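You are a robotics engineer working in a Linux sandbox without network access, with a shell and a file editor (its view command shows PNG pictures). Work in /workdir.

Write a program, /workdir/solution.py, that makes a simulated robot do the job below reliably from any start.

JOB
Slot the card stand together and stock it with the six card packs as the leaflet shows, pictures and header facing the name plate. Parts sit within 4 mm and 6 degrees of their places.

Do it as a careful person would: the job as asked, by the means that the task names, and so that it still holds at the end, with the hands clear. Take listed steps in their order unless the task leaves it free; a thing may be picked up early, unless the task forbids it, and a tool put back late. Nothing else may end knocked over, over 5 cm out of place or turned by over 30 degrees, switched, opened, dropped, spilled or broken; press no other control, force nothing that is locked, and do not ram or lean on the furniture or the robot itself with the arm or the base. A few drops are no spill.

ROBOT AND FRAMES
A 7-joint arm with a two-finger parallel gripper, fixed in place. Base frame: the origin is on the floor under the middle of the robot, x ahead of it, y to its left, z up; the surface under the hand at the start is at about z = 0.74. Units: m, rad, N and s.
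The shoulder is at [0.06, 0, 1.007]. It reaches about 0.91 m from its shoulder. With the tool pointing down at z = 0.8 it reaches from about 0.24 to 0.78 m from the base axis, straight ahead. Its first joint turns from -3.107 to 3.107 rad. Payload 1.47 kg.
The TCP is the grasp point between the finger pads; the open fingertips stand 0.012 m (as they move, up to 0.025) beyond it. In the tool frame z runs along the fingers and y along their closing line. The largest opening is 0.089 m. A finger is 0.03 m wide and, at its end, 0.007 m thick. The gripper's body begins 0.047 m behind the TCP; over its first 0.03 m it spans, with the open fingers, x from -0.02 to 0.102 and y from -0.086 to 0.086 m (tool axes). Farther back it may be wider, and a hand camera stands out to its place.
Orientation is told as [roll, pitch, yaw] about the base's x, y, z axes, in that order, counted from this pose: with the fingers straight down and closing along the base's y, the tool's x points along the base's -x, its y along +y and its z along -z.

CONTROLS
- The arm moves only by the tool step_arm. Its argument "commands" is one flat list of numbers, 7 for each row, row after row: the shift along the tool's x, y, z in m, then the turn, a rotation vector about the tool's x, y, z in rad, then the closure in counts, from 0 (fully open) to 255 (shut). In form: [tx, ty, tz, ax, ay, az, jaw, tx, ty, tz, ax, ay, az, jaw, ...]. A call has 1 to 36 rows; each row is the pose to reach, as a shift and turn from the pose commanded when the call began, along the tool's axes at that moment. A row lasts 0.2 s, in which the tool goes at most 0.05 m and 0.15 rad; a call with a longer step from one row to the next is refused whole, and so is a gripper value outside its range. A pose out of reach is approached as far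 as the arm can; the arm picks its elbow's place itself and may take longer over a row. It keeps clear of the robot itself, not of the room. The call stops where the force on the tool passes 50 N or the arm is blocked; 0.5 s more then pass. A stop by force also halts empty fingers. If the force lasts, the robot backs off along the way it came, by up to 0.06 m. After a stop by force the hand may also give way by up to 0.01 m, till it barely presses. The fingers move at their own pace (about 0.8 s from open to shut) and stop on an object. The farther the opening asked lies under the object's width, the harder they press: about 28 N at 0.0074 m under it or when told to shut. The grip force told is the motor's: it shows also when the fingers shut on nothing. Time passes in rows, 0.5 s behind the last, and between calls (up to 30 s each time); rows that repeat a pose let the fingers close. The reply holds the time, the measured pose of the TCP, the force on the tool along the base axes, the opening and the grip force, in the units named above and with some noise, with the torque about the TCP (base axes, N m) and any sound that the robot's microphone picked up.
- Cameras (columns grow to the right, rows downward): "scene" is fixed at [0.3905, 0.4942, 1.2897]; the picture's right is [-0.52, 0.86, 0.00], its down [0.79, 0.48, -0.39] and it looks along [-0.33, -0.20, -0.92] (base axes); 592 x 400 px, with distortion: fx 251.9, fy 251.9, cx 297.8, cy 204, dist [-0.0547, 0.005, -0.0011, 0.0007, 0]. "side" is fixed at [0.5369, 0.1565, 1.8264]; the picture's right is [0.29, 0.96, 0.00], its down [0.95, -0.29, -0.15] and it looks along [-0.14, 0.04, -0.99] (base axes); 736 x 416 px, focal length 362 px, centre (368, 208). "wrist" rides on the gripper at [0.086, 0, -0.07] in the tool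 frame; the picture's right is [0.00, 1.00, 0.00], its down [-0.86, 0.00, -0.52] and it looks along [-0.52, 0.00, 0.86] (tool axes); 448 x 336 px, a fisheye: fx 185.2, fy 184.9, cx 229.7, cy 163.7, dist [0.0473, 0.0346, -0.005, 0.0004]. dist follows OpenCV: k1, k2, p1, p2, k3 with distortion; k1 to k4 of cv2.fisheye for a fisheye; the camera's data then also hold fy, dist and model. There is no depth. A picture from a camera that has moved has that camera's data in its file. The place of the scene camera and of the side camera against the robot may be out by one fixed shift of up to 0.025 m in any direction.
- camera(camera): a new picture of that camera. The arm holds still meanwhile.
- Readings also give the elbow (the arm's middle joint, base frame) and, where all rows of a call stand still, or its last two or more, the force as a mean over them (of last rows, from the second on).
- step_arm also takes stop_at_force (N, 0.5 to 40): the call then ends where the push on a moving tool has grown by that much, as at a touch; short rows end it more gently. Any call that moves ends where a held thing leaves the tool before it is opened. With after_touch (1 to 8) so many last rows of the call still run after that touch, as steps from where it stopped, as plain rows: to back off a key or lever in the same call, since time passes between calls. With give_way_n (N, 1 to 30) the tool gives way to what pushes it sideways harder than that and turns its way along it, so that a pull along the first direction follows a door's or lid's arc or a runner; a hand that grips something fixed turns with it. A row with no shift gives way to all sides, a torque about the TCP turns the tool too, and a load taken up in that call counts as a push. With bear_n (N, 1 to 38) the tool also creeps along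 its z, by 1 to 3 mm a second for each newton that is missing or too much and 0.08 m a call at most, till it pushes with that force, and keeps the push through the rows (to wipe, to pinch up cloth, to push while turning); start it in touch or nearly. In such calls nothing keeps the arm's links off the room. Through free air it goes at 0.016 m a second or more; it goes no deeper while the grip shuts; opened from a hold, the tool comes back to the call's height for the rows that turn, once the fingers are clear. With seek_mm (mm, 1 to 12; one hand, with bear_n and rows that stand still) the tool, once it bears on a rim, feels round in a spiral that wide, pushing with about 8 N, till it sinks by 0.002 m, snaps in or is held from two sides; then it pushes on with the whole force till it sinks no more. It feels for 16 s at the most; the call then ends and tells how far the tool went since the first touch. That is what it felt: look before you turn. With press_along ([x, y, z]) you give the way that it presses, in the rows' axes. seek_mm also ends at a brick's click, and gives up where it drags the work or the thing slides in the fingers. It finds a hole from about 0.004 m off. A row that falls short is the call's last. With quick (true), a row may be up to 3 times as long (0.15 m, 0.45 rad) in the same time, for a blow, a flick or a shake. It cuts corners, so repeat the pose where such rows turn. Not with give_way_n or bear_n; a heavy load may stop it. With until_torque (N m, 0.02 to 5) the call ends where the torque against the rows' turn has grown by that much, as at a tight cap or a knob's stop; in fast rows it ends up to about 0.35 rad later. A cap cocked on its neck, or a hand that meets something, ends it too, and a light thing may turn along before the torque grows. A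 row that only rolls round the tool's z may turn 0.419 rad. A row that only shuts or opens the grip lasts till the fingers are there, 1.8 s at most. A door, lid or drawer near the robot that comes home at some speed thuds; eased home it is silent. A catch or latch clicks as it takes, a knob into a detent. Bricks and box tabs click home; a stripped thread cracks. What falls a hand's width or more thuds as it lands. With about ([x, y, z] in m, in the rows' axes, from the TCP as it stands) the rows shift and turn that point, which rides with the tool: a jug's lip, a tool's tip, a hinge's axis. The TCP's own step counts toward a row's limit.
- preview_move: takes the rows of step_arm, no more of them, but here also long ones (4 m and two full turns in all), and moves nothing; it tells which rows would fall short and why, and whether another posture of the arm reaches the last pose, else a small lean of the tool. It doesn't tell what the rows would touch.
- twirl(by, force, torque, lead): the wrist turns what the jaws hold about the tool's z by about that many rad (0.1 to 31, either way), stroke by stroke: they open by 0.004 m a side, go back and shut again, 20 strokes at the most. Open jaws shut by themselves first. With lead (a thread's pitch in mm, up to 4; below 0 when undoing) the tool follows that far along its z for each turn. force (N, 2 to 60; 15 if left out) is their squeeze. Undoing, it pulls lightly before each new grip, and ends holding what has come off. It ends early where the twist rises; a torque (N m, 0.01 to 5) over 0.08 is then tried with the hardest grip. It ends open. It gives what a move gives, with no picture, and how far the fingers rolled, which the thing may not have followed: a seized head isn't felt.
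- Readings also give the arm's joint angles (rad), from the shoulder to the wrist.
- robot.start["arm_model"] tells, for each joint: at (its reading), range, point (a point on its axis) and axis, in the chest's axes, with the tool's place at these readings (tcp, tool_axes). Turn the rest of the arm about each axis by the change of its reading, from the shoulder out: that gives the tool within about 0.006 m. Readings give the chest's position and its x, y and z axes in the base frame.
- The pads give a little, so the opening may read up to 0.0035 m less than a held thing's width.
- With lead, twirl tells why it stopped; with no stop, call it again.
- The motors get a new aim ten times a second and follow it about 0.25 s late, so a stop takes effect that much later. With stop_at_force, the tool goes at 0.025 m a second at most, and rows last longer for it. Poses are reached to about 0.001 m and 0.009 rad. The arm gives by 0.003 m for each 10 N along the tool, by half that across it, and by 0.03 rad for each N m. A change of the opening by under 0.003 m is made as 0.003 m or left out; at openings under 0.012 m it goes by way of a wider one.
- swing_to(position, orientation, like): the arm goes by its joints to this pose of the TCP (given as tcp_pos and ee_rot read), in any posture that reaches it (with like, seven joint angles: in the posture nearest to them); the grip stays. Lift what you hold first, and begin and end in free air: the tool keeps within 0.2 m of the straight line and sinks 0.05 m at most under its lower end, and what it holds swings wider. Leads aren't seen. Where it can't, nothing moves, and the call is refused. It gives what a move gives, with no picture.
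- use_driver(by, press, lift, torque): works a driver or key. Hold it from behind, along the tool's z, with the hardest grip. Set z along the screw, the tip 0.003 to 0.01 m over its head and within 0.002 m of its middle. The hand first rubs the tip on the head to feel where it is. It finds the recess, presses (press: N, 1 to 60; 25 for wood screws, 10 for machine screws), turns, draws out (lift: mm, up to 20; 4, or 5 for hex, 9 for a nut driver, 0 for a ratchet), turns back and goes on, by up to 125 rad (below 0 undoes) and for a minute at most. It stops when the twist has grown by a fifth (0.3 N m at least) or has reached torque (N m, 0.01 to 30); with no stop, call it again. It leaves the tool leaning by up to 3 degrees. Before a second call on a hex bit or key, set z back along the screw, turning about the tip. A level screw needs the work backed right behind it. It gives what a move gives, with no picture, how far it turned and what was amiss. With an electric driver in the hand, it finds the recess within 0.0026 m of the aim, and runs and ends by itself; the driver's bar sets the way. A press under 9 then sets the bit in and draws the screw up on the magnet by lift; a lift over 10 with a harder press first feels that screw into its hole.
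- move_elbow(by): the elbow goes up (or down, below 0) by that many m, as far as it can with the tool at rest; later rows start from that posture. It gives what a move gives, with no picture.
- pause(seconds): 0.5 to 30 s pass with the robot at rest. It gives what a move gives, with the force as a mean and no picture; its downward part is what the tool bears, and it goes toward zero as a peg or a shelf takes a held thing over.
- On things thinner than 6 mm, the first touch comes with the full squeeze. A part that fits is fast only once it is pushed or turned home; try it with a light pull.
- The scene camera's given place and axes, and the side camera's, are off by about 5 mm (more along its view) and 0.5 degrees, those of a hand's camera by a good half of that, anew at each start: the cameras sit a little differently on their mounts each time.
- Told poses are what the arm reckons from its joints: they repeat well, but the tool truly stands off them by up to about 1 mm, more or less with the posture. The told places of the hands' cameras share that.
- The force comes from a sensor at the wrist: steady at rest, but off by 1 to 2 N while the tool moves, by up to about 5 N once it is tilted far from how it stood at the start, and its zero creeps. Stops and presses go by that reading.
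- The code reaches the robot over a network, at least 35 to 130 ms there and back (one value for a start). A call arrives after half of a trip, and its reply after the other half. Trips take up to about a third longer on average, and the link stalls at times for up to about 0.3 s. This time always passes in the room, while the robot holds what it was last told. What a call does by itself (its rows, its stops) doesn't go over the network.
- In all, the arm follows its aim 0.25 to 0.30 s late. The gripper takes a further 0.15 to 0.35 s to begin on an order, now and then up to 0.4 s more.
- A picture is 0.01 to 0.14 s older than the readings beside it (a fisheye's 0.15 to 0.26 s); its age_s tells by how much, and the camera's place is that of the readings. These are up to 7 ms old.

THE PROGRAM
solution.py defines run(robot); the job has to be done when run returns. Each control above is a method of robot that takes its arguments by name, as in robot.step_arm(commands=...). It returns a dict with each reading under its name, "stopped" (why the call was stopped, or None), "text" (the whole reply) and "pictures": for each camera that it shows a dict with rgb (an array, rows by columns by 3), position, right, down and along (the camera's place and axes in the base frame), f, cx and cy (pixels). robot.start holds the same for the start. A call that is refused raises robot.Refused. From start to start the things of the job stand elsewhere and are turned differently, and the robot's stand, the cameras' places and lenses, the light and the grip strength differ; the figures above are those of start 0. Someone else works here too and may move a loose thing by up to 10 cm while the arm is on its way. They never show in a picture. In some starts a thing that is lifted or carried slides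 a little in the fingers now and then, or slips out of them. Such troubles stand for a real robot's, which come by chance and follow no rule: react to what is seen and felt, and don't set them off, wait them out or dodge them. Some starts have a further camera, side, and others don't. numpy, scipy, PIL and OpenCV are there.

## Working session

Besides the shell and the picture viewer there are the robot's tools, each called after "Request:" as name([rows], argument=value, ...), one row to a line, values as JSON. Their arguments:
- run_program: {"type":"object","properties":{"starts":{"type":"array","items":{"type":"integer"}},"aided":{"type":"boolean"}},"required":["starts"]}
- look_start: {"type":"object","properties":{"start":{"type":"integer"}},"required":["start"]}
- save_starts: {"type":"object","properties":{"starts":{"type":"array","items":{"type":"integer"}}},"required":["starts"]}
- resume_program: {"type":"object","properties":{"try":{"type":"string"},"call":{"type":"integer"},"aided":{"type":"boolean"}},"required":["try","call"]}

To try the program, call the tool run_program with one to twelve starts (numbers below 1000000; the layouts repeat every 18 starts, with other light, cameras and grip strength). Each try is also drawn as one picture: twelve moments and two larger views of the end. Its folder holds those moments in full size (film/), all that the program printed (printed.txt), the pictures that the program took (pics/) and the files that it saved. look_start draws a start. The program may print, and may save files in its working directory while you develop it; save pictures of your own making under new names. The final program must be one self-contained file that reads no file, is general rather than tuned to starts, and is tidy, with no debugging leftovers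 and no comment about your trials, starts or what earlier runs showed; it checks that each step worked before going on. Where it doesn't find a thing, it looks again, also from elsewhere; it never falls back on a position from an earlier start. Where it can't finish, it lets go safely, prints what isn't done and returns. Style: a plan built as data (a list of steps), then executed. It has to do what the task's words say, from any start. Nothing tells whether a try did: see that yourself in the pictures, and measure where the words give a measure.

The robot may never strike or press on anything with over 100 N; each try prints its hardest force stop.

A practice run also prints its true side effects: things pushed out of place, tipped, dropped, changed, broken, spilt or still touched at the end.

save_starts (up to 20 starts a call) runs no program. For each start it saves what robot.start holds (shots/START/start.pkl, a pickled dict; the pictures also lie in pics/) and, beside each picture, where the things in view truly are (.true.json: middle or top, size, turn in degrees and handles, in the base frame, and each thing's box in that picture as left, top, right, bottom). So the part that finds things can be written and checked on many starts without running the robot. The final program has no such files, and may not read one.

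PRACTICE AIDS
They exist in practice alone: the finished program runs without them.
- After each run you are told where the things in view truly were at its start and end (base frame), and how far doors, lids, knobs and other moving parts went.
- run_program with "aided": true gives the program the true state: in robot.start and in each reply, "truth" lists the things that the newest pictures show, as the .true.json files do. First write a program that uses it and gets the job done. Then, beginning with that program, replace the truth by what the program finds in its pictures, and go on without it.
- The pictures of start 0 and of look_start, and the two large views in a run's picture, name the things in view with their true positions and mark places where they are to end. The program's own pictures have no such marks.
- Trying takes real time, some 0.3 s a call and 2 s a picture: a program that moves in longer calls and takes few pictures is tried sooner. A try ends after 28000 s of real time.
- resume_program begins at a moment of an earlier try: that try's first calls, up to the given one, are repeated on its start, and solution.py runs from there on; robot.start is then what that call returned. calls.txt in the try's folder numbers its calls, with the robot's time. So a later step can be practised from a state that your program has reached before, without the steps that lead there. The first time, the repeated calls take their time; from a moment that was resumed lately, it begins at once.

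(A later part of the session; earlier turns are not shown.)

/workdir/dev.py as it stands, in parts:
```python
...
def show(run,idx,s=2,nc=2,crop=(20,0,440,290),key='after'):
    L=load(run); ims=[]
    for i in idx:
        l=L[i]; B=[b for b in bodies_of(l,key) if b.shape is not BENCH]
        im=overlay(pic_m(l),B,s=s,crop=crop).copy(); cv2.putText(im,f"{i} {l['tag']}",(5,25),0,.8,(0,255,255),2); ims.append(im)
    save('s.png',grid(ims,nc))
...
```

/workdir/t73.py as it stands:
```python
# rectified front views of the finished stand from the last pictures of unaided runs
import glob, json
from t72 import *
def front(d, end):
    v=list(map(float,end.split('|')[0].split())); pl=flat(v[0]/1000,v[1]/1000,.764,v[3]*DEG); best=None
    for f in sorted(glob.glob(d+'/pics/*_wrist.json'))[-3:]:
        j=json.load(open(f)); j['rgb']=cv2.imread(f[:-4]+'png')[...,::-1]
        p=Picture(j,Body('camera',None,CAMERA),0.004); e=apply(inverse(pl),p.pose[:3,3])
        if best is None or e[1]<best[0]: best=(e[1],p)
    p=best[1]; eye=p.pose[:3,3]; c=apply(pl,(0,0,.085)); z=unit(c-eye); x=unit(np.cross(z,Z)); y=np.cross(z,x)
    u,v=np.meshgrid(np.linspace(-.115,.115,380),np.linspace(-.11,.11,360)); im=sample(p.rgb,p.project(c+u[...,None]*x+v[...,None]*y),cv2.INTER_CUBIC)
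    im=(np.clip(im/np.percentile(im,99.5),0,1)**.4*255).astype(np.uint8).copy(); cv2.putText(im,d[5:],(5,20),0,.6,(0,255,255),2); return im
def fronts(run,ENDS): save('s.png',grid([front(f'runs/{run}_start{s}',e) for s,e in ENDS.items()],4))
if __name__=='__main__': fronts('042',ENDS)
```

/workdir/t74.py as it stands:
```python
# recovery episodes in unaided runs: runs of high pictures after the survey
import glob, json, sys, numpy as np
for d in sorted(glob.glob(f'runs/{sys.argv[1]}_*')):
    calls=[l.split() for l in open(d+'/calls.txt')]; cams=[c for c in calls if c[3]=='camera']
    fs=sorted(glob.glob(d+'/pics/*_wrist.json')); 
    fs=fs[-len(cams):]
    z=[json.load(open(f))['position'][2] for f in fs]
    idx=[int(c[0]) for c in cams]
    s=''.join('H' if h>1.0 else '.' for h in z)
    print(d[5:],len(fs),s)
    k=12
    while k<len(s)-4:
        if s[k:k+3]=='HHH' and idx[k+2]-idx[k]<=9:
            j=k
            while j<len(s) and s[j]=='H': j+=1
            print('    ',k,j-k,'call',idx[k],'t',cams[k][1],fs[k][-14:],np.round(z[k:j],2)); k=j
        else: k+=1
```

View /workdir/runs/055_start136/film.png

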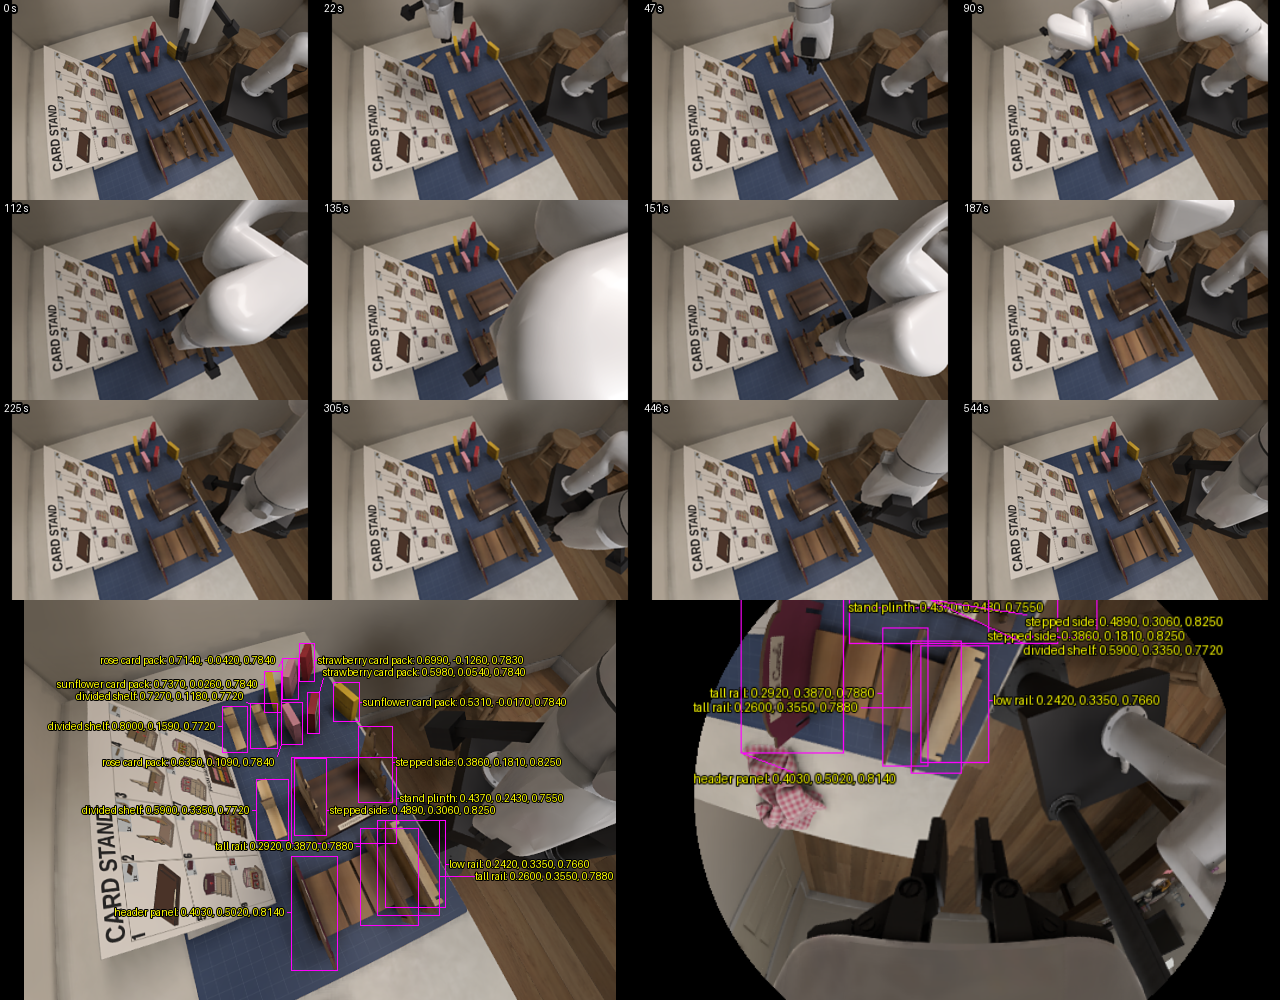

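```bash
cd /workdir && cat > e055.py <<'E'
from t73 import *
ENDS = {
130: "495 265 755 56|449 199 825 56|541 332 825 56|538 236 786 56|509 256 803 56|480 276 837 56|451 295 897 56|524 247 796 55|548 282 813 55|500 211 813 56|466 285 864 55|470 231 847 56|519 302 847 55|494 266 830 -125|441 250 881 55|490 322 881 55",
131: "395 319 755 -155|469 353 825 -155|322 285 825 -155|373 367 786 25|388 335 803 -155|402 303 837 -155|417 271 897 -155|410 287 864 25|341 333 813 -156|419 369 813 -156|395 318 830 25|357 302 847 -155|435 338 847 -155|380 350 796 25|449 306 881 -155|371 269 881 -155",
132: "391 175 755 149|461 134 825 149|322 217 825 149|418 220 786 149|400 190 803 149|382 160 837 149|364 130 897 149|372 145 864 149|446 185 813 149|372 228 813 149|391 175 830 -31|427 153 847 150|354 198 847 149|409 205 796 -31|336 167 881 149|409 122 881 149",
133: "486 253 755 -41|426 307 825 -41|547 200 825 -41|452 214 786 139|475 241 803 139|498 267 837 -41|521 293 897 -41|463 229 796 -42|495 199 813 -41|431 256 813 -41|510 280 864 -41|454 282 847 -41|518 224 847 -41|487 254 830 139|477 309 881 -41|543 251 881 -42",
134: "448 146 755 78|432 67 825 78|465 225 825 78|499 135 786 -102|465 142 803 -102|431 150 837 78|397 157 897 78|414 153 864 78|492 181 813 78|474 96 813 78|482 139 796 78|458 189 847 78|440 104 847 78|448 146 830 78|405 112 881 78|424 196 881 78",
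135: "486 257 755 54|438 192 825 54|534 322 825 54|528 226 786 -126|500 247 803 54|471 268 837 -126|443 288 897 54|457 279 864 54|488 202 813 54|539 271 813 54|485 258 830 53|512 292 847 53|460 222 847 53|514 237 796 -127|432 243 881 53|484 312 881 53",
137: "493 207 755 -138|553 261 825 -138|432 153 825 -138|458 246 786 42|481 220 803 42|505 193 837 -138|528 167 897 -138|516 180 864 42|501 263 813 -139|438 205 813 -139|493 207 830 42|458 180 847 -138|525 236 847 -138|470 232 796 -138|484 152 881 -138|548 209 881 -138",
138: "372 220 755 84|363 140 825 84|379 301 825 84|424 215 786 84|388 218 803 84|353 222 837 84|319 225 897 84|336 224 864 84|411 259 813 84|401 173 813 84|370 221 830 -96|376 263 847 84|367 177 847 84|405 217 796 -95|332 181 881 84|340 267 881 84",
139: "464 346 755 153|536 309 825 153|391 382 825 153|487 392 786 153|471 361 803 -27|455 330 837 -27|440 298 897 153|464 345 830 153|441 396 813 153|517 356 813 153|447 314 864 153|425 365 847 153|503 325 847 153|478 376 796 153|409 333 881 153|485 295 881 153",
}
show(ENDS); fronts('055',ENDS)
E
python e055.py; python t74.py 055; cat build.sh; cat dev.py | head -20
```

```text
130 1.6 0.8 0.7 1.0 1.3 0.8 0.7 1.5 1.6 1.5 2.7 1.7 2.2 0.7 1.8 | max 2.7 yaw 1
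131 0.4 1.0 0.5 0.5 0.5 0.5 0.6 1.1 0.9 1.5 0.9 2.3 0.8 0.9 1.1 | max 2.3 yaw 1
132 1.0 0.9 0.3 0.3 0.3 0.3 1.1 0.5 0.5 1.4 1.0 0.4 1.7 1.9 1.7 | max 1.9 yaw 1
133 1.6 0.7 0.8 1.3 1.0 0.7 1.3 1.5 2.5 2.0 2.5 1.5 1.5 1.9 0.3 | max 2.5 yaw 1
134 1.2 0.7 0.5 0.5 0.5 0.4 0.6 0.5 0.6 0.2 2.2 1.2 2.3 1.7 1.6 | max 2.3 yaw 0
135 0.9 1.0 0.6 0.4 1.1 0.6 1.7 1.5 0.8 1.2 1.7 1.7 1.7 1.7 0.6 | max 1.7 yaw 1
137 0.8 0.7 0.3 0.4 1.1 1.0 1.2 0.5 1.2 0.4 1.5 1.2 3.9 1.9 0.4 | max 3.9 yaw 1
138 1.1 1.5 0.6 1.4 1.6 1.0 1.3 2.3 2.0 1.2 2.2 1.4 1.3 2.1 0.9 | max 2.3 yaw 1
139 0.6 1.0 1.2 1.2 1.2 1.3 1.5 1.1 2.3 0.9 1.9 2.5 1.6 2.1 1.5 | max 2.5 yaw 0
055_start130 87 HHHHHHHHHHH......................H...HH..H..............HHH..HHH.......HHH..........HHH
     56 3 call 215 t 459.2 249_wrist.json [1.06 1.06 1.04]
     61 3 call 234 t 497.8 270_wrist.json [1.06 1.06 1.04]
     71 3 call 271 t 564.6 309_wrist.json [1.03 1.03 1.01]
055_start131 83 HHHHHHHHHHH..................H...HH..H....H.........HHH..HHH..HHH..HH...........HHH
     52 3 call 191 t 390.7 225_wrist.json [1.06 1.06 1.04]
     57 3 call 212 t 428.2 247_wrist.json [1.06 1.06 1.04]
     62 3 call 234 t 474.8 271_wrist.json [1.03 1.03 1.01]
055_start132 122 HHHHHHHHHHH............HHH..........H..HHH.HHH..HH..H....HHH.......HHH.......HHH..HHH......HHH..HHH..HHH..HHH..........HHH
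     23 3 call 86 t 167.5 107_wrist.json [1.02 1.02 1.02]
     39 3 call 147 t 288.5 176_wrist.json [1.02 1.02 1.02]
     43 3 call 159 t 312.3 189_wrist.json [1.02 1.02 1.02]
     57 3 call 213 t 421.4 248_wrist.json [1.05 1.05 1.05]
     67 3 call 252 t 486.2 290_wrist.json [1.05 1.05 1.05]
     77 3 call 287 t 554.8 327_wrist.json [1.06 1.06 1.04]
     82 3 call 309 t 614.2 351_wrist.json [1.05 1.05 1.05]
     91 3 call 341 t 700.1 385_wrist.json [1.06 1.06 1.04]
     96 3 call 359 t 732.9 404_wrist.json [1.03 1.03 1.01]
     101 3 call 380 t 766.1 426_wrist.json [1.05 1.05 1.05]
     106 3 call 395 t 798.8 441_wrist.json [1.03 1.03 1.01]
055_start133 91 HHHHHHHHHHH......................H...HH..H....H.........HHH..HHH..HH...HHH..............HHH
     56 3 call 212 t 461.1 247_wrist.json [1.05 1.05 1.03]
     61 3 call 232 t 499.5 269_wrist.json [1.06 1.06 1.04]
     71 3 call 273 t 584.9 312_wrist.json [1.05 1.05 1.03]
055_start134 112 HHHHHHHHHHH.........HHH..........H...HHHHH..H..HHH.....HHH.........HHH..HHH..HHH.......HHH...........HH...HH.HHH
     20 3 call 71 t 148.4 088_wrist.json [1.02 1.02 1.02]
     37 5 call 135 t 268.4 163_wrist.json [1.11 1.08 1.1  1.1  1.11]
     47 3 call 171 t 332.6 203_wrist.json [1.11 1.11 1.11]
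     55 3 call 197 t 381.9 231_wrist.json [1.07 1.07 1.07]
     67 3 call 239 t 462.7 277_wrist.json [1.04 1.04 1.04]
     72 3 call 255 t 499.6 294_wrist.json [1.06 1.06 1.04]
     77 3 call 274 t 533.4 314_wrist.json [1.06 1.06 1.04]
     87 3 call 311 t 594.6 353_wrist.json [1.03 1.03 1.01]
055_start135 87 HHHHHHHHHHH......................H...HH..H..............HHH..HHH..HHH..HHH..........HHH
     56 3 call 205 t 427.0 239_wrist.json [1.06 1.06 1.04]
     61 3 call 224 t 467.2 259_wrist.json [1.03 1.03 1.02]
     66 3 call 242 t 497.1 278_wrist.json [1.03 1.03 1.01]
     71 3 call 260 t 529.5 298_wrist.json [1.03 1.03 1.01]
055_start136 51 HHHHHHHHHHH......HHH..........HHHHHHHHHHHHHHHHHHHHH
     17 3 call 56 t 130.9 070_wrist.json [1.05 1.05 1.05]
     30 21 call 105 t 216.7 127_wrist.json [1.05 1.05 1.05 1.05 1.05 1.05 1.05 1.05 1.05 1.05 1.05 1.05 1.05 1.05
 1.05 1.05 1.05 1.05 1.05 1.05 1.05]
055_start137 90 HHHHHHHHHHH..................H...HHHHHHHHH..H..............HHH..HHH.......HH...........HHH
     33 9 call 115 t 232.2 140_wrist.json [1.11 1.11 1.11 1.12 1.12 1.09 1.1  1.1  1.1 ]
     59 3 call 219 t 439.0 255_wrist.json [1.03 1.03 1.02]
     64 3 call 237 t 470.6 274_wrist.json [1.06 1.06 1.04]
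055_start138 97 HHHHHHHHHHH........HHH........HHH..........H...HH..H....H.........HHH..HHH.......HH...........HHH
     19 3 call 64 t 140.6 080_wrist.json [1.02 1.02 1.02]
     30 3 call 110 t 214.1 133_wrist.json [1.02 1.02 1.02]
     66 3 call 251 t 478.2 288_wrist.json [1.05 1.05 1.03]
     71 3 call 270 t 514.0 308_wrist.json [1.06 1.06 1.04]
055_start139 93 HHHHHHHHHHH...............HHH..........H...HH..H....H.........HHH..HHH.......HHH.......HH.HHH
     26 3 call 90 t 188.4 110_wrist.json [1.02 1.02 1.02]
     62 3 call 227 t 453.8 262_wrist.json [1.06 1.06 1.04]
     67 3 call 247 t 496.4 284_wrist.json [1.06 1.06 1.04]
     77 3 call 285 t 568.6 324_wrist.json [1.03 1.03 1.01]
#!/bin/bash
cd /workdir; cat src/[a-y]_*.py > solution.py; for f in "$@"; do cat src/$f >> solution.py; done; python3 -c "import ast;ast.parse(open('solution.py').read())"
import glob,sys,types,pickle,json
def source(): return ''.join(open(f).read() for f in sorted(glob.glob('/workdir/src/[a-y]_*.py')))
open('/workdir/sol.py','w').write(source())
from sol import *
from lib0 import save,rect,start,truth
np.set_printoptions(suppress=True,precision=3,linewidth=200)
def load(run,name='log.pkl'): return pickle.load(open(glob.glob(f'/workdir/runs/{run}_*')[0]+'/'+name,'rb'))
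def pic_of(l,mount=None): return Picture(l['pic'],mount or Body('m',None,CAMERA),l['width'])
def asdict(p): return dict(rgb=np.sqrt(p.rgb*255).astype(np.uint8),position=p.pose[:3,3],right=p.pose[:3,0],down=p.pose[:3,1],along=p.pose[:3,2],f=p.focal[0],fy=p.focal[1],cx=p.centre[0],cy=p.centre[1],dist=p.dist,model='fisheye' if p.fisheye else 'radial')
def fmt(T): v=untwist(T); return np.r_[v[:3]/MM,v[3:]/DEG].round(2)
def overlay(p,bodies,others=(),s=3,crop=None):
    im=p.rgb/np.percentile(p.rgb,99.5); im=(np.clip(im,0,1)**0.35*255).astype(np.uint8); im=cv2.resize(im,None,fx=s,fy=s,interpolation=cv2.INTER_CUBIC)
    for b in bodies:
        i,px,n=clear_edges(p,b,[*bodies,*others])
        if not len(i): continue
        o,st=nearest_edges(edge_profiles(p,px,n,1.75))
        for q,oo,ss in zip(px,o,st):
            cv2.circle(im,tuple((((q+.5)*s-.5)*16).astype(int)),14,(0,255,0) if abs(oo)<1 and ss>2.5*p.grain else (255,0,0),-1,cv2.LINE_AA,4)
    if crop is not None: im=im[crop[1]*s:crop[3]*s,crop[0]*s:crop[2]*s]
    return im[::-1,::-1]
```

View /workdir/v/s.png

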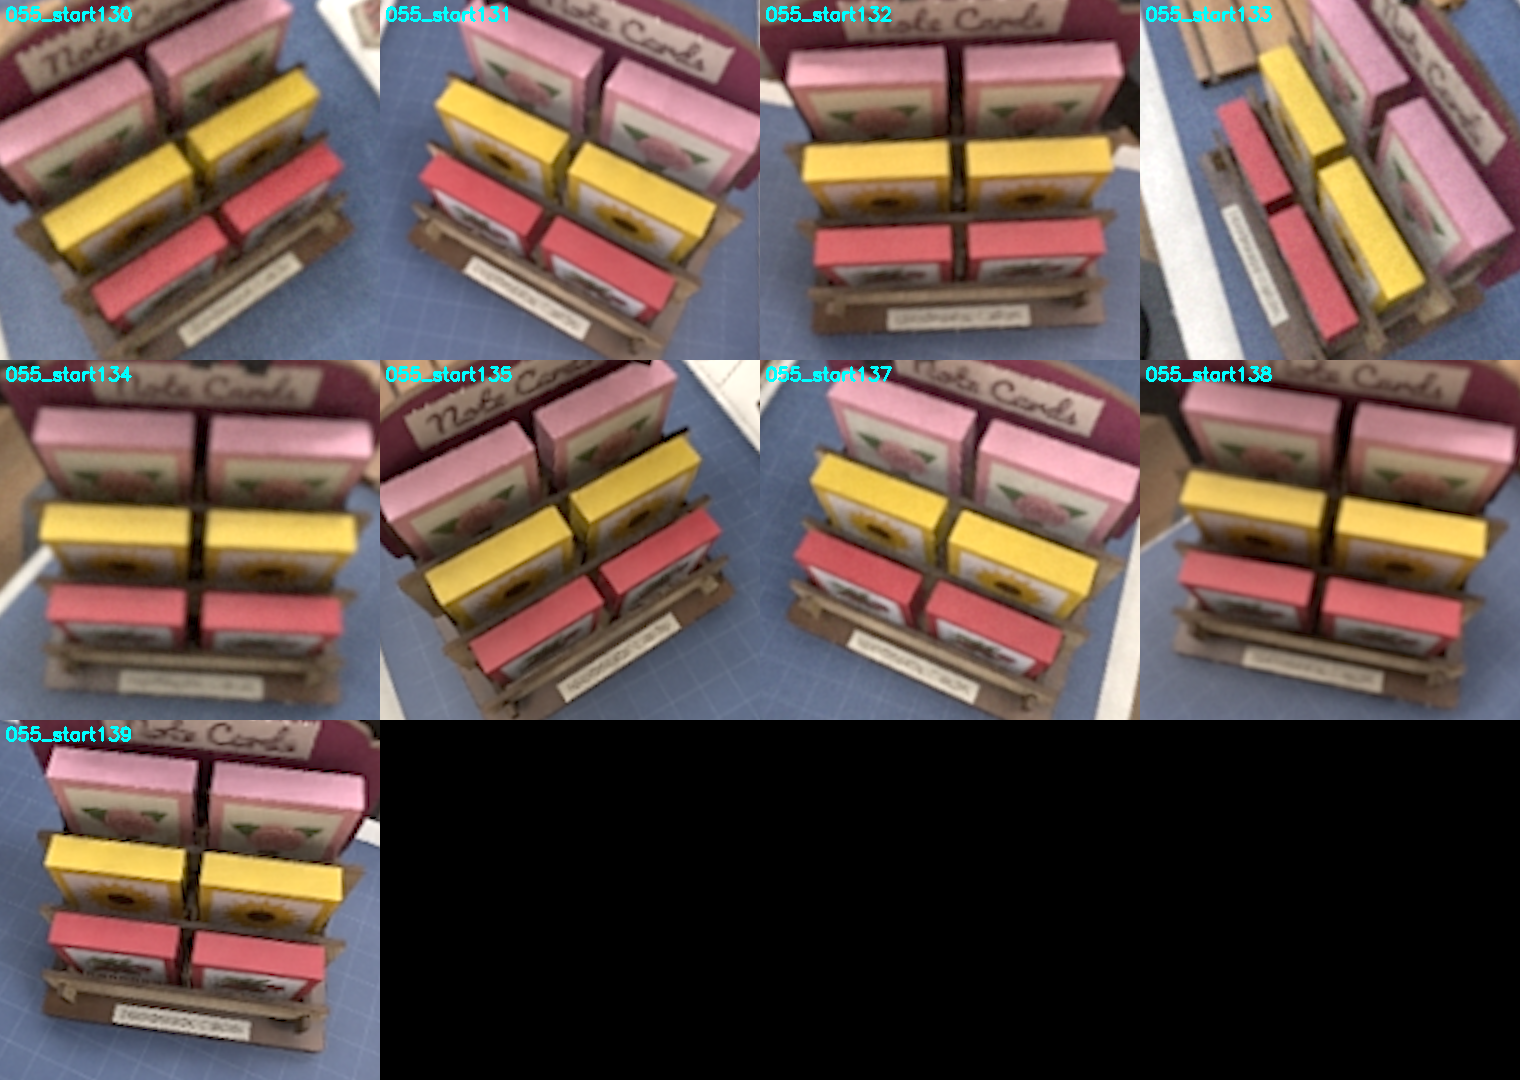

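```bash
cd /workdir && cat src/f_grips.py; cat src/e_room.py; cat src/b_parts.py
```

```text
# ---------------------------------------------------------------- grips

PAD = np.array([(x, 0, z) for x in np.arange(-14.5, 15) for z in np.arange(-29.5, 0)]) * MM
STAND_OFF = shift(z=-0.045)


def fingertips(axis, anchor, tilt, side):
    """The frame of fingertips at an anchor that close along an axis and lean about it."""
    closing = np.eye(3)[axis]
    along = turn(closing, tilt * DEG)[:3, :3] @ (-Z if axis < 2 else -Y)
    return frame(np.array([np.cross(side * closing, along), side * closing, along]).T, np.multiply(anchor, MM))


def grips(boxes, axis, anchor, tilts, depths, offsets=(0,), cost=0.0, copies=(np.eye(4),)):
    """Grips that close on boxes along an axis, leaning about that axis, with the tips a depth past an anchor.

    A grip is the tool's pose in the thing's frame, the width between the pads and a cost, which
    grows as the pads touch less of the boxes.
    """
    width, found = 2 * boxes[0, 1, axis], []
    for tilt, side, depth, offset in itertools.product(tilts, (1, -1), depths, offsets):
        tips = fingertips(axis, anchor, tilt, side) @ shift(offset * MM, 0, depth * MM)
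        touching = PAD[within(boxes, apply(tips, PAD))]
        if len(touching) >= 45 and touching.std(0).sum() > 6 * MM:
            weakness = 25 / np.sqrt(len(touching)) + abs(offset) / 20
            found += [(copy @ tips @ shift(z=-fingertip(width)), width, cost + weakness) for copy in copies]
    return found


def rim_grips(boxes, axis):
    """Grips on the faces of a board from all round its rim, for a part that has fallen."""
    middle, found = np.average(boxes[:, 0], axis=0, weights=boxes[:, 1].prod(1)), []
    for tilt, offset in itertools.product(range(0, 360, 15), range(-80, 81, 20)):
        ray = apply(fingertips(axis, middle / MM, tilt, 1), (offset * X + np.outer(np.arange(-120, 120), Z)) * MM)
        for rim in ray[within(boxes, ray)][:1]:
            found += grips(boxes, axis, rim / MM, (tilt,), (18, 11), cost=2 + np.linalg.norm(rim - middle) / 0.06)
    return found


def edge_grips(axis, anchor, width, down, depth=2):
    """Grips on the edges of a panel that lies flat. A corner of each pad comes down a depth past the anchor."""
    closing, found = np.eye(3)[axis], []
    for tilt, side in itertools.product((-55, -45, -35, -26, -12, 0, 12, 26, 35, 45, 55), (1, -1)):
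        along = turn(closing, tilt * DEG)[:3, :3] @ down
        across = np.cross(side * closing, along)
        tips = frame(np.array([across, side * closing, along]).T,
                     (anchor + depth * down - 15.5 * across * np.sign(round(across @ down, 3))) * MM)
        found.append((tips @ shift(z=-fingertip(width * MM)), width * MM, 5))
    return found


def panel_grips(shape, height):
    found = grips(shape.boxes, 1, (0, 0, height), range(-30, 31, 10), (14, 19)) + rim_grips(shape.boxes, 1)
    found += grips(shape.boxes, 1, (0, 0, height), (0,), (10,), cost=1)
    for x, down in itertools.product((-45, -15, 15, 45), (Y, -Y)):
        found += edge_grips(2, (x, 0, height / 2), height, down) if height * MM < FULL_OPENING else []
    return found


def side_grips(shape, inward):
    board = shape.boxes[shape.boxes[:, 0, 0] == 0]
    found = grips(board, 0, (0, 19, 110), (-10, 0, 10), (18,)) + rim_grips(board, 0)
    for (y, height), down in itertools.product(((-9, 76), (-26, 76), (-43, 42)), (X, -X)):
        found += edge_grips(2, (0, y, height / 2), height, down)
    for (middle, half), axis in itertools.product(shape.boxes[shape.boxes[:, 0, 0] != 0] / MM, (1, 2)):
        found += edge_grips(axis, middle, 2 * half[axis], -inward * X, 1.7)
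    return found


TILTS = (-62, -55, -45, -35, -25, -15, 0, 15, 25, 35, 45, 55, 62)
GRIPS = {
    LEFT_SIDE: side_grips(LEFT_SIDE, 1),
    RIGHT_SIDE: side_grips(RIGHT_SIDE, -1),
    LOW_RAIL: panel_grips(LOW_RAIL, 38),
    TALL_RAIL: panel_grips(TALL_RAIL, 72),
    HEADER: panel_grips(HEADER, 125),
    SHELF: (grips(SHELF.boxes[1:], 0, (0, 0, 53), TILTS, (4, 9, 15, 25), (-12, -6, 0, 6, 12))
            + grips(SHELF.boxes[1:], 0, (0, 0, 30), (-120, -90, -60, -45, 45, 60, 90, 120), (0, 8), cost=1)
            + grips(SHELF.boxes[1:], 1, (0, 0, 45), TILTS, (4, 10, 20), (-10, 0, 10))
            + rim_grips(SHELF.boxes, 1) + rim_grips(SHELF.boxes[:1], 2)),
    PACK: (grips(PACK.boxes, 0, (0, 0, 38), TILTS, (7, 12, 20), (-10, -5, 0, 5, 10), copies=QUARTERS)
           + grips(PACK.boxes, 0, (0, 0, 0), (-135, -120, -105, -90, -75, -60, -45, 45, 60, 75, 90, 105, 120, 135),
                   (-4, 0, 6), cost=1, copies=QUARTERS[:2])
           + grips(PACK.boxes, 1, (0, 0, 38), TILTS, (15, 28), (-15, 0, 15), copies=QUARTERS)),
}
GRIPS = {shape: [np.array(column) for column in zip(*rows)] for shape, rows in GRIPS.items()}


def opening(width, tight=False):
    """How wide the fingers open to take a thing of this width, or to let it go in a tight place."""
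    return min(FULL_OPENING, width + (0.004 if tight and width > 0.012 else 0.012 if tight else 0.016))


class Spot:
    """A pose where a thing rests or is to rest, and what each grip costs there.

    way lists the offsets, in the base frame, by which the thing comes down to it;
    back is the side from which the camera sees little of it.
    """

    def __init__(self, room, shape, pose, way=(0.03 * Z,), taking=False, back=np.zeros(3)):
        self.room, self.shape, self.pose, self.way, self.taking = room, shape, pose, way, taking
        self.itself = Room([Body("", shape, pose)])
        self.tools = pose @ GRIPS[shape][0]
        passes = np.array([self.tools, shift(*way[0]) @ self.tools, self.tools @ STAND_OFF])
        self.guess = strain(passes).max(0) + np.maximum(self.tools[:, :3, 0] @ back, 0)
        self.face_down = shape is PACK and pose[2, 1] > 0.7
        self.known = {}

    def cost(self, grip):
        if grip not in self.known:
            self.known[grip] = self.guess[grip] + self.tightness(grip)
        return self.known[grip]

    def tightness(self, grip):
        """What it costs that the hand has little room here; infinite if it has none."""
        tool, width = self.tools[grip], GRIPS[self.shape][1][grip]
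        hand = hand_boxes(opening(width) if self.taking else max(width, opening(0.005, True)))
        if self.itself.gap(tool, hand_boxes(opening(width, True))) < 1.5 * MM:
            return np.inf
        least = np.inf
        for pose in [tool, *line(tool, tool @ STAND_OFF, 0.016), *(shift(*offset) @ tool for offset in self.way)]:
            least = min(least, self.room.gap(pose, hand, 0.008))
            if least < (1.5 if self.taking else 0.4) * MM:
                return np.inf
        if min(self.room.arm_gap(tool), self.room.arm_gap(tool @ STAND_OFF)) < 0.003:
            return np.inf
        return 3 * (1 - least / 0.008) ** 2


def best_grip(start, goals):
    """The cheapest grip that suits a spot and one of the goals: its cost, its number and that goal."""
    guesses = GRIPS[start.shape][2] + start.guess + np.array([goal.guess for goal in goals])
    best = (np.inf, None, None)
    for k, grip in zip(*np.unravel_index(np.argsort(guesses, axis=None), guesses.shape)):
        if guesses[k, grip] >= best[0]:
            break
        if np.isfinite(start.cost(grip)):
            cost = GRIPS[start.shape][2][grip] + start.cost(grip) + goals[k].cost(grip)
            if cost < best[0]:
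                best = (cost, grip, goals[k])
    return best


def mat_stops(room, shape, bench):
    """Free places on the mat to set a thing down for a new grip: a spot to put it on and one to take it from."""
    probe = np.array([box((-25, 25), (-25, 25), (12, 100))])
    places = [bench @ shift(x, y) for x in np.arange(-0.34, 0.35, 0.015) for y in np.arange(-0.24, 0.15, 0.015)]
    loose = Room([body for body in room.bodies if body.shape is not BENCH])

    def merit(place):
        off = abs(radius_of(place) - 0.56)
        return loose.gap(place, probe, 0.06) - 0.35 * max(0, off - 0.08) - 0.01 * off - 0.06 * room.hazard(place[:3, 3])

    def free(pose):
        return room.over_mat(apply(pose, shape.points[::20]), 0.005) and loose.gap(pose, shape.boxes) > 0.015

    places, stops = sorted(places, key=merit, reverse=True)[:350], []
    for rest, yaw in itertools.product(RESTS[shape], range(0, 360, 30)):
        chosen = []
        for pose in (place @ turn(Z, yaw * DEG) @ rest for place in places):
            if all(np.linalg.norm((pose - other)[:3, 3]) > 0.07 for other in chosen) and free(pose):
                chosen.append(pose)
            if len(chosen) == 6:
                break
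        stops += [(Spot(room, shape, pose), Spot(room, shape, pose, taking=True)) for pose in chosen]
    for put, _ in stops:
        put.guess += 3 * room.hazard(put.pose[:3, 3])
    return stops


def fixture_stops(room, shape, fixture):
    """The same on top of the plinth, or for a panel in the free slots of the rack, upright or on its end."""
    others = Room([body for body in room.bodies if body is not fixture])
    if fixture.shape is PLINTH:
        seats = [flat(x, 0, 0, yaw * DEG) @ rest
                 for x in (-0.03, 0.03) for yaw in range(0, 360, 20) for rest in RESTS[shape]]
    else:
        seats = [shift(*slot[:3, 3]) @ flip @ stance
                 for _, slot in RACK_SLOTS for flip in FLIPS for stance in STANCES.get(shape, ())]
    return [(Spot(room, shape, pose, (0.022 * Z,)), Spot(room, shape, pose, taking=True))
            for pose in (fixture.pose @ seat for seat in seats) if others.gap(pose, shape.boxes) > 0.005]


def plan_grip(start, goals, stops, direct=True):
    """The first grip and goal of the cheapest way to one of the goals, with as few stopovers as will do.

    A pack that lies face down has to show its picture first.
    """
    best = best_grip(start, goals) if direct and not start.face_down else (np.inf, None, None)
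    if best[0] < 7.5:
        return best[1:]
    stops, onward = stops(), {goal: 0.0 for goal in goals}
    for further in range(4):
        last, onward = onward, {}
        for put, take in stops:
            if put not in last and (further or not put.face_down):
                cost, _, goal = best_grip(take, list(last))
                if goal:
                    onward[put] = last[goal] + cost + 2 * apart(put.pose, goal.pose)[0]
        ways = [(cost + onward[put] + 2 * apart(start.pose, put.pose)[0], grip, put)
                for put in onward for cost, grip, _ in [best_grip(start, [put])]]
        best = min([best, *ways], key=lambda way: way[0])
        if best[2] or not onward:
            break
    return best[1:]


def pushes(room, body):
    """Pushes that slide a part into the open, best first: its new spot, and where the shut fingers begin and end."""
    boxes, hand, itself = body.shape.boxes, hand_boxes(0.004), Room([body])
    middle, height = apply(body.pose, body.shape.points.mean(0)), max(lowest(body.pose, boxes), MAT) + 2.5 * MM
    tools = [turn(Z, yaw * DEG) @ turn(Y, lean * DEG) @ turn(Z, spin * DEG) @ DOWN
             for lean in (0, 15, 30) for yaw in range(0, 360, 30) for spin in range(0, 360 if lean else 1, 90)]
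    tools = sorted((shift(*middle[:2], height - lowest(tool, hand)) @ tool for tool in tools), key=strain)

    def slides(way):
        gaps = [room.gap(shift(*way * part + 0.003 * Z) @ body.pose, boxes, 0.002) for part in np.linspace(0, 1, 8)]
        return room.over_mat(middle + way, 0.06) and min(gaps) > gaps[0] - MM

    def free(tool):
        return np.isfinite(strain(tool)) and min(room.gap(tool, hand, 0.003), room.arm_gap(tool)) > 2 * MM

    ways = filter(slides, (far * turn(Z, yaw * DEG)[:3, 0] for far in (0.05, 0.1) for yaw in range(0, 360, 20)))
    spots = [Spot(room, body.shape, shift(*way) @ body.pose, taking=True) for way in ways]
    for spot in sorted(spots, key=lambda spot: best_grip(spot, [spot])[0]):
        way = (spot.pose - body.pose)[:3, 3]
        for tool in tools if best_grip(spot, [spot])[2] else ():
            behind = (shift(*-far * unit(way)) @ tool for far in np.arange(0, 0.4, 0.004))
            first = next(pose for pose in behind if itself.gap(pose, hand) > 0.006)
            last = shift(*way + 0.008 * unit(way)) @ first
            if all(map(free, [shift(z=0.04) @ first, first, *line(first, last)])):
                yield spot, first, last
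                break

# ---------------------------------------------------------------- room for the hand

class Room:
    """The boxes that the hand has to keep clear of."""

    def __init__(self, bodies):
        self.bodies = bodies
        self.axes = np.array([body.pose[:3, :3] for body in bodies for _ in body.shape.boxes])
        self.middles = np.concatenate([apply(body.pose, body.shape.boxes[:, 0]) for body in bodies])
        self.halves = np.concatenate([body.shape.boxes[:, 1] for body in bodies])

    def gap(self, pose, boxes, enough=0.03):
        """The least distance between these boxes and the room; below zero where they overlap."""
        spans = self.middles - apply(pose, boxes[:, 0])[:, None]
        outside = np.maximum(np.abs(np.einsum("nmj,mjk->nmk", spans, self.axes)) - self.halves, 0)
        radii = np.linalg.norm(boxes[:, 1], axis=1)[:, None]
        mine, theirs = np.nonzero(np.linalg.norm(outside, axis=2) - radii < enough)
        if not len(mine):
            return enough
        other = np.einsum("ji,pjk->pki", pose[:3, :3], self.axes[theirs])
        own = np.broadcast_to(np.eye(3), other.shape)
        axes = np.concatenate([own, other, np.cross(own[:, :, None], other[:, None]).reshape(-1, 9, 3)], axis=1)
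        length = np.linalg.norm(axes, axis=2)
        distance = np.abs(np.einsum("paj,pj->pa", axes, spans[mine, theirs] @ pose[:3, :3]))
        distance -= np.einsum("paj,pj->pa", np.abs(axes), boxes[mine, 1])
        distance -= np.einsum("pak,pk->pa", np.abs(np.einsum("paj,pkj->pak", axes, other)), self.halves[theirs])
        return min(enough, np.where(length > 0.05, distance / (length + 1e-9), -1).max(1).min())

    def arm_gap(self, tool):
        """The same for the wrist and the forearm, less an allowance for the elbow's swing."""
        return min(self.gap(pose, boxes, 0.04) for pose, boxes in arm_links(tool)) - 0.01

    def inland(self, points, outline):
        """How far points are inside the outline of one of the bench's boxes."""
        bench = next(body for body in self.bodies if body.shape is BENCH)
        return (outline[1] - np.abs(apply(inverse(bench.pose), points) - outline[0]))[..., :2].min(-1)

    def over_mat(self, points, margin):
        return (self.inland(points, BENCH.boxes[0]) > margin).all()

    def hazard(self, points):
        """How likely a part that falls at these points is to go over the table's edge, or to send a pack over it."""
        packs = [body.pose[:3, 3] for body in self.bodies if body.shape is PACK and body.parent is None]
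        ways = [np.linalg.norm((points - by)[..., :2], axis=-1) + self.inland(by, BENCH.boxes[1])
                for by in (points, *packs)]
        return np.exp(-np.array(ways) / 0.07).sum(0)


def radius_of(pose):
    return np.linalg.norm((pose[:3, 3] - SHOULDER)[:2])


def to_polar(tool):
    """A tool pose as radius, bearing and height, its lean and its spin, the last two as the arm sees them."""
    x, y, _ = tool[:3, 3] - SHOULDER
    bearing = np.arctan2(y, x)
    rotation = turn(Z, -bearing) @ tool @ DOWN
    axis = np.cross(Z, rotation[:3, 2])
    lean = unit(axis) * np.arctan2(np.linalg.norm(axis), rotation[2, 2])
    spin = wrap(yaw_of(turn(lean, -1) @ rotation) - np.pi)
    return np.array([np.hypot(x, y), bearing, tool[2, 3], lean[0], lean[1], spin])


def from_polar(polar):
    radius, bearing, height, lean_x, lean_y, spin = polar
    rotation = turn((lean_x, lean_y, 0), 1) @ turn(Z, spin + np.pi) @ DOWN
    return flat(SHOULDER[0], 0, height, bearing) @ shift(radius) @ rotation


def within_reach(polar, spare=0.01):
    """The pose, drawn in towards the shoulder as far as the arm needs."""
    polar = np.array(polar)
    while reach_left(from_polar(polar)) < spare and polar[0] > 0.3:
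        polar[0] -= 0.003
    return from_polar(polar)


def line(start, end, stride=0.02):
    """Poses along the straight way from one pose to another."""
    distance, angle = apart(start, end)
    count = int(max(distance / stride, angle / (4 * stride))) + 1
    step = untwist(inverse(start) @ end)
    return [start @ twist(step * k / count) for k in range(1, count + 1)]


def strain(tools):
    """How awkward poses are for the arm: leaning, stretched out, folded up or at the end of the wrist's turn."""
    spans = (tools[..., :3, 3] - SHOULDER) * (1, 1, 0)
    outward, across, along = unit(spans), tools[..., :3, 0], tools[..., :3, 2]
    lean = lean_of(tools)
    spin = np.abs(np.arctan2(np.cross(outward, across)[..., 2], (outward * across).sum(-1)))
    room_behind = np.linalg.norm(spans, axis=-1) - 0.35 * (outward * along).sum(-1)
    spare = reach_left(tools)
    cost = (lean / (45 * DEG)) ** 2 + 2 * np.clip(1 - spare / 0.015, 0, 1) + 2 * np.clip((spin / DEG - 160) / 12, 0, 1)
    cost = cost + 30 * np.clip(0.4 - room_behind, 0, None) * np.clip(lean / (20 * DEG), 0, 1) ** 2
    return np.where((lean > 66 * DEG) | (spare < MM) | (across[..., 2] < -0.6), np.inf, cost)


def vantage(eye, target, spins, squint=17 * DEG):
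    """The easiest tool pose from which the camera looks from about this place at the target, past the fingers."""
    along = unit(np.subtract(target, eye))
    poses = []
    for spin in spins:
        inward = -turn(Z, np.arctan2(eye[1], eye[0] - SHOULDER[0]) + spin * DEG)[:3, 0]
        down = unit(inward - along * (inward @ along))
        wanted = frame(np.array([np.cross(down, along), down, along]).T, eye) @ turn(X, -squint) @ inverse(CAMERA)
        pose = within_reach(to_polar(wanted), 0.015)
        poses.append((strain(pose) + 15 * apart(pose, wanted)[0] + abs(spin) / 300, spin, pose))
    return min(poses)[2]


def arch_over(start, end, height, spin_from, swerve=0.0):
    """Three legs: up to a height, across round the shoulder with a swerve to one side, and down.

    The wrist stays within its turn.
    """
    first, last = to_polar(start), to_polar(end)
    first[5] = spin_from
    spare = min(0.01, reach_left(start), reach_left(end)) - 1e-4
    corners = [first, first.copy(), last.copy(), last]
    corners[1][2], corners[2][2] = max(height, first[2]), max(height, last[2])
    outwards, round_about = unit((last - first)[:2] * (1, 0.6))
    legs = []
    for a, b, bow in zip(corners, corners[1:], np.outer((0, swerve, 0), (round_about, -outwards / 0.6, 0, 0, 0, 0))):
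        count = int(np.linalg.norm((b - a + 2 * bow) * (1, 0.65, 1, 0.25, 0.25, 0.18)) / 0.015 + 0.95)
        parts = np.linspace(0, 1, count + 1)[1:]
        legs.append([within_reach(a + (b - a) * part + bow * np.sin(np.pi * part), spare) for part in parts])
    return legs


def route(room, load, start, end, spin_from, floor):
    """A low way above a floor that keeps the load, boxes with their seats on the tool, clear of the room.

    It begins with a step aside if something hangs over the start. A part is carried where a fall would do least harm.
    """
    def gap(tool):
        return min(room.arm_gap(tool), *(room.gap(tool @ seat, boxes) for seat, boxes in load))

    def clear(legs):
        return all(gap(pose) >= needs[k] for k in (1, 0, 2) for pose in legs[k][::-1])

    def risk(legs):
        points = np.reshape([pose[:3, 3] for pose in legs[1]], (-1, 3))
        return (room.hazard(points) + 0.1) @ (points[:, 2] - hang - MAT)

    needs = min(gap(start), 0.003) - 1.5 * MM, 0.025, min(gap(end), 0.003) - 1.5 * MM
    hang = max(tool[2, 3] - lowest(tool @ seat, boxes) for tool in (start, end) for seat, boxes in load)
    heights = np.arange(max(floor + hang, min(start[2, 3], end[2, 3])), 1.3, 0.015)
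    swerves = (0, 0.05, -0.05, 0.1, -0.1) if len(load) > 1 else (0,)
    for aside in [0 * X, *(far * turn(Z, k * 45 * DEG)[:3, 0] for far in (0.012, 0.03) for k in range(8))]:
        first, ways = line(start, shift(*aside) @ start, 0.006), []
        for swerve in swerves if min(map(gap, first)) >= needs[0] else ():
            arches = (arch_over(first[-1], end, height, spin_from, swerve) for height in heights)
            ways += itertools.islice(filter(clear, arches), 1)
        if ways:
            up, across, down = min(ways, key=risk)
            return first + up, across, down
    raise Trouble("there is no free way")

# ---------------------------------------------------------------- the robot

SHOULDER = np.array([0.06, 0.0, 1.007])
DOWN = frame(np.diag([-1.0, 1.0, -1.0]))
CAMERA = shift(0.0863, 0, -0.0687) @ turn(Y, -31.18 * DEG) @ turn(Z, 90 * DEG)
FULL_OPENING = 0.0889


def fingertip(width):
    """How far the fingertips stand beyond the TCP at an opening."""
    return np.sqrt(0.055 ** 2 - (width / 2 - 0.009) ** 2) - 0.0299


@functools.lru_cache(maxsize=64)
def hand_boxes(width):
    """The hand in the tool frame: each finger from its pad up, then body and wrist, and last the camera."""
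    half, tip = width / 2 / MM, fingertip(width) / MM
    boxes = []
    for side in (1, -1):
        for wide, y, z in ((15.5, (0, 7), (39, 0)), (9, (7, 13.5), (39, 9.5)), (15.5, (0, 18), (52, 38)),
                           (13, (0, 35), (72, 51))):
            boxes.append(box((-wide, wide), (side * (half + y[0]), side * (half + y[1])), (tip - z[0], tip - z[1])))
        boxes.append(box((-8, 8), (side * 30, side * (52 + 0.78 * half)), (-85, -33 - 0.3 * half)))
    return np.array(boxes + [box((-27, 27), (-52, 52), (-90, -45)), box((-36, 36), (-52, 52), (-150, -90)),
                             box((-58, -30), (-22, 22), (-123, -81)), box((-52, 52), (-52, 52), (-290, -150)),
                             box((70, 113), (-14, 14), (-102, -62)), box((30, 80), (-7, 7), (-135, -88))])


def reach_left(tool):
    """How much farther the arm could stretch at this pose."""
    axis = tool[..., :3, 2]
    wrist = tool[..., :3, 3] - 0.247 * axis - SHOULDER
    return 0.6488 - np.hypot((wrist * axis).sum(-1), np.linalg.norm(np.cross(wrist, axis), axis=-1) - 0.076)


WRIST_BOXES = np.array([box((-62, 125), (-70, 70), (-60, 55))])
FOREARM_BOXES = np.array([box((-330, 0), (-65, 65), (-62, 62))])
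UPPER_ARM, FOREARM = 0.2977, 0.3512


def arm_links(tool):
    """Pose and boxes of the wrist and of the forearm, with the elbow up."""
    axis = tool[:3, 2]
    top = tool[:3, 3] - 0.247 * axis - SHOULDER
    outward = top
    for _ in range(3):
        across = unit(outward - axis * (outward @ axis))
        wrist = top - 0.076 * across
        span, sideways = np.linalg.norm(wrist), unit(np.cross(Z, wrist))
        bend = np.arccos(min(1, (FOREARM ** 2 + span ** 2 - UPPER_ARM ** 2) / (2 * FOREARM * span)))
        forearm, outward = (unit(wrist) * np.cos(a) + np.cross(sideways, unit(wrist)) * np.sin(a)
                            for a in (bend, bend + 0.22))
    return [(frame(np.array([across, np.cross(axis, across), axis]).T, SHOULDER + wrist), WRIST_BOXES),
            (frame(np.array([forearm, sideways, np.cross(forearm, sideways)]).T, SHOULDER + wrist), FOREARM_BOXES)]


# ---------------------------------------------------------------- the kit (mm)

TABLE, MAT = 0.740, 0.746
PLY = (-2.5, 2.5)
SLOT_ROWS = (-52.5, -17.5, 17.5, 52.5)
STEP_TOPS = (42, 76, 110, 144)


def notch(middle, mouth, floor):
    """A slot with a chamfered mouth, as it is met going anticlockwise round a panel."""
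    way = np.sign(floor - mouth)
    half = [(4.7, mouth), (3.2, mouth + 3 * way), (3.2, floor)]
    return [(middle - way * w, v) for w, v in half] + [(middle + way * w, v) for w, v in half[::-1]]


def side_shape(inward):
    outline = [(-65, 11.5), (-55, 11.5), (-55, 0), (55, 0), (55, 11.5), (65, 11.5)]
    boxes, edges = [box(PLY, (-55, 55), (0, 12))], []
    for row, top in zip(SLOT_ROWS[::-1], STEP_TOPS[::-1]):
        outline += [(min(row + 13.1, 65), top), *notch(row, top, top - 16), (max(row - 12.4, -65), top)]
        boxes.append(box(PLY, (row - 12.4, 65), (max(top - 34, 11.5), top)))
        if top > STEP_TOPS[0]:
            boxes.append(box(PLY, (row - 17, row), (top - 34, top - 17)))
            ledge = sorted((2.5 * inward, 9.5 * inward)), (row - 28.5, row - 6.5), (top - 64, top - 59)
            boxes.append(box(*ledge))
            edges += prism(oblong(*ledge[:2]), 2, ledge[2], lambda at: abs(at[0]) > 4 and at[2] > top - 60)
    return Shape(edges + prism(outline, 0, PLY), boxes)


def panel_shape(height, depth, arch=0):
    top = [(80 * np.cos(a), height + arch * np.sin(a)) for a in np.linspace(0, np.pi, 15)] if arch else []
    outline = [(-98, 0), *notch(-85, 0, depth), *notch(85, 0, depth), (98, 0), (98, height), *top, (-98, height)]
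    boxes = [box((-98, 98), PLY, (0, height))]
    boxes += [box((-x, x), PLY, (height, z - 0.3)) for x, z in top[1:7]]
    return Shape(prism([(z, x) for x, z in outline[::-1]], 1, PLY), boxes)


def block_shape(*blocks, marks=(), only=None):
    edges = [edge for x, y, z in blocks for edge in prism(oblong(x, y), 2, z, only)]
    return Shape(edges + list(marks), [box(*block) for block in blocks])


PLINTH = block_shape(((-105, 105), (-75, 75), (-18, 0)), only=lambda at: at[2] > -5 and at[1] > -70,
                     marks=[edge for x in (-85, 85) for edge in mark(oblong((x - 3.2, x + 3.2), (-56, 56)), 2, 0, 1)])
LEFT_SIDE, RIGHT_SIDE = side_shape(1), side_shape(-1)
LOW_RAIL, TALL_RAIL, HEADER = panel_shape(38, 12.5), panel_shape(72, 46.5), panel_shape(100, 46.5, arch=25)
SHELF = block_shape(((-81, 81), (-14.4, 14.4), (0, 4)), ((-2, 2), (-14.4, 14.4), (4, 53)))
PACK = block_shape(((-38, 38), (-10, 10), (-38, 38)), marks=mark(oblong((-30.5, 30.5), (-30.5, 30.5)), 1, -10, -1))
FRONT = PACK.normals[..., 1] < -0.5
PACK.across[FRONT] = 7.5 * MM * unit(PACK.across[FRONT])
RACK = block_shape(((-60, 60), (-14, 264), (0, 18)), only=lambda at: at[2] > 10)
LEAFLET = block_shape(((-211, 211), (0, 303), (-4, 0)))

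SHAPES = {"left side": LEFT_SIDE, "right side": RIGHT_SIDE, "low rail": LOW_RAIL, "tall rail": TALL_RAIL,
          "header": HEADER, "shelf": SHELF, "rose pack": PACK, "sunflower pack": PACK, "strawberry pack": PACK}

FIXTURES = PLINTH, RACK
PLYWOOD = LEFT_SIDE, RIGHT_SIDE, LOW_RAIL, TALL_RAIL, SHELF
QUARTERS = [turn(Y, k * 90 * DEG) for k in range(4)]
HALF_TURN = turn(Z, np.pi)
FLIPS = np.eye(4), HALF_TURN

# How a thing may be found on a level face.
LIES = {shape: [np.eye(4), *(turn(axis, angle * DEG) for axis in axes for angle in (-90, 90))] for shape, axes in (
    (PLINTH, ()), (RACK, ()), (PACK, [X]), (SHELF, [X]), (LOW_RAIL, [X]), (TALL_RAIL, [X]), (HEADER, [X]),
    (LEFT_SIDE, [Y]), (RIGHT_SIDE, [Y]))}

# How a part may be set down on the mat, best first.
RESTS = {shape: LIES[shape][1:] for shape in (LEFT_SIDE, RIGHT_SIDE, LOW_RAIL, TALL_RAIL, HEADER)}
RESTS.update({SHELF: LIES[SHELF], PACK: LIES[PACK] + QUARTERS[1:]})
RESTS = {shape: [shift(*-apply(lie, shape.points.mean(0))[:2], -lowest(lie, shape.boxes)) @ lie for lie in lies]
         for shape, lies in RESTS.items()}

# How a panel can stand in a slot of the rack.
STANCES = {shape: [np.eye(4), *(shift(z=0.098) @ QUARTERS[k] @ shift(z=-height / 2) for k in (1, 3))]
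           for shape, height in ((LOW_RAIL, 0.038), (TALL_RAIL, 0.072), (HEADER, 0.1))}
STANCES.update({shape: [turn(Z, -90 * DEG), turn(Z, -90 * DEG) @ shift(z=0.065) @ turn(X, -90 * DEG) @ shift(z=-0.072)]
                for shape in (LEFT_SIDE, RIGHT_SIDE)})

# The panels as they are packed, in the frame of the rack, whose origin lies on the mat under the first slot.
RACK_SLOTS = [(name, flat(0, y * MM, 0.006, yaw * DEG)) for name, y, yaw in (
    ("low rail", 0, 0), ("tall rail", 45, 0), ("tall rail", 90, 0),
    ("left side", 140, -90), ("right side", 195, -90), ("header", 250, 0))]

# The bench, in a frame on the middle of the mat: mat, table and the bounds of the working space.
BENCH = block_shape(((-389, 389), (-284, 284), (-6, 0)), ((-670, 620), (-300, 590), (-50, -6)),
                    ((650, 700), (-900, 900), (0, 900)), only=lambda at: at[2] > -1 and at[0] < 400)
MAT_SIZE = 2 * BENCH.boxes[0, 1, :2]
LEAFLET_PLACE = shift(0, 0.0843, 0.0036) @ turn(X, 60 * DEG)
```

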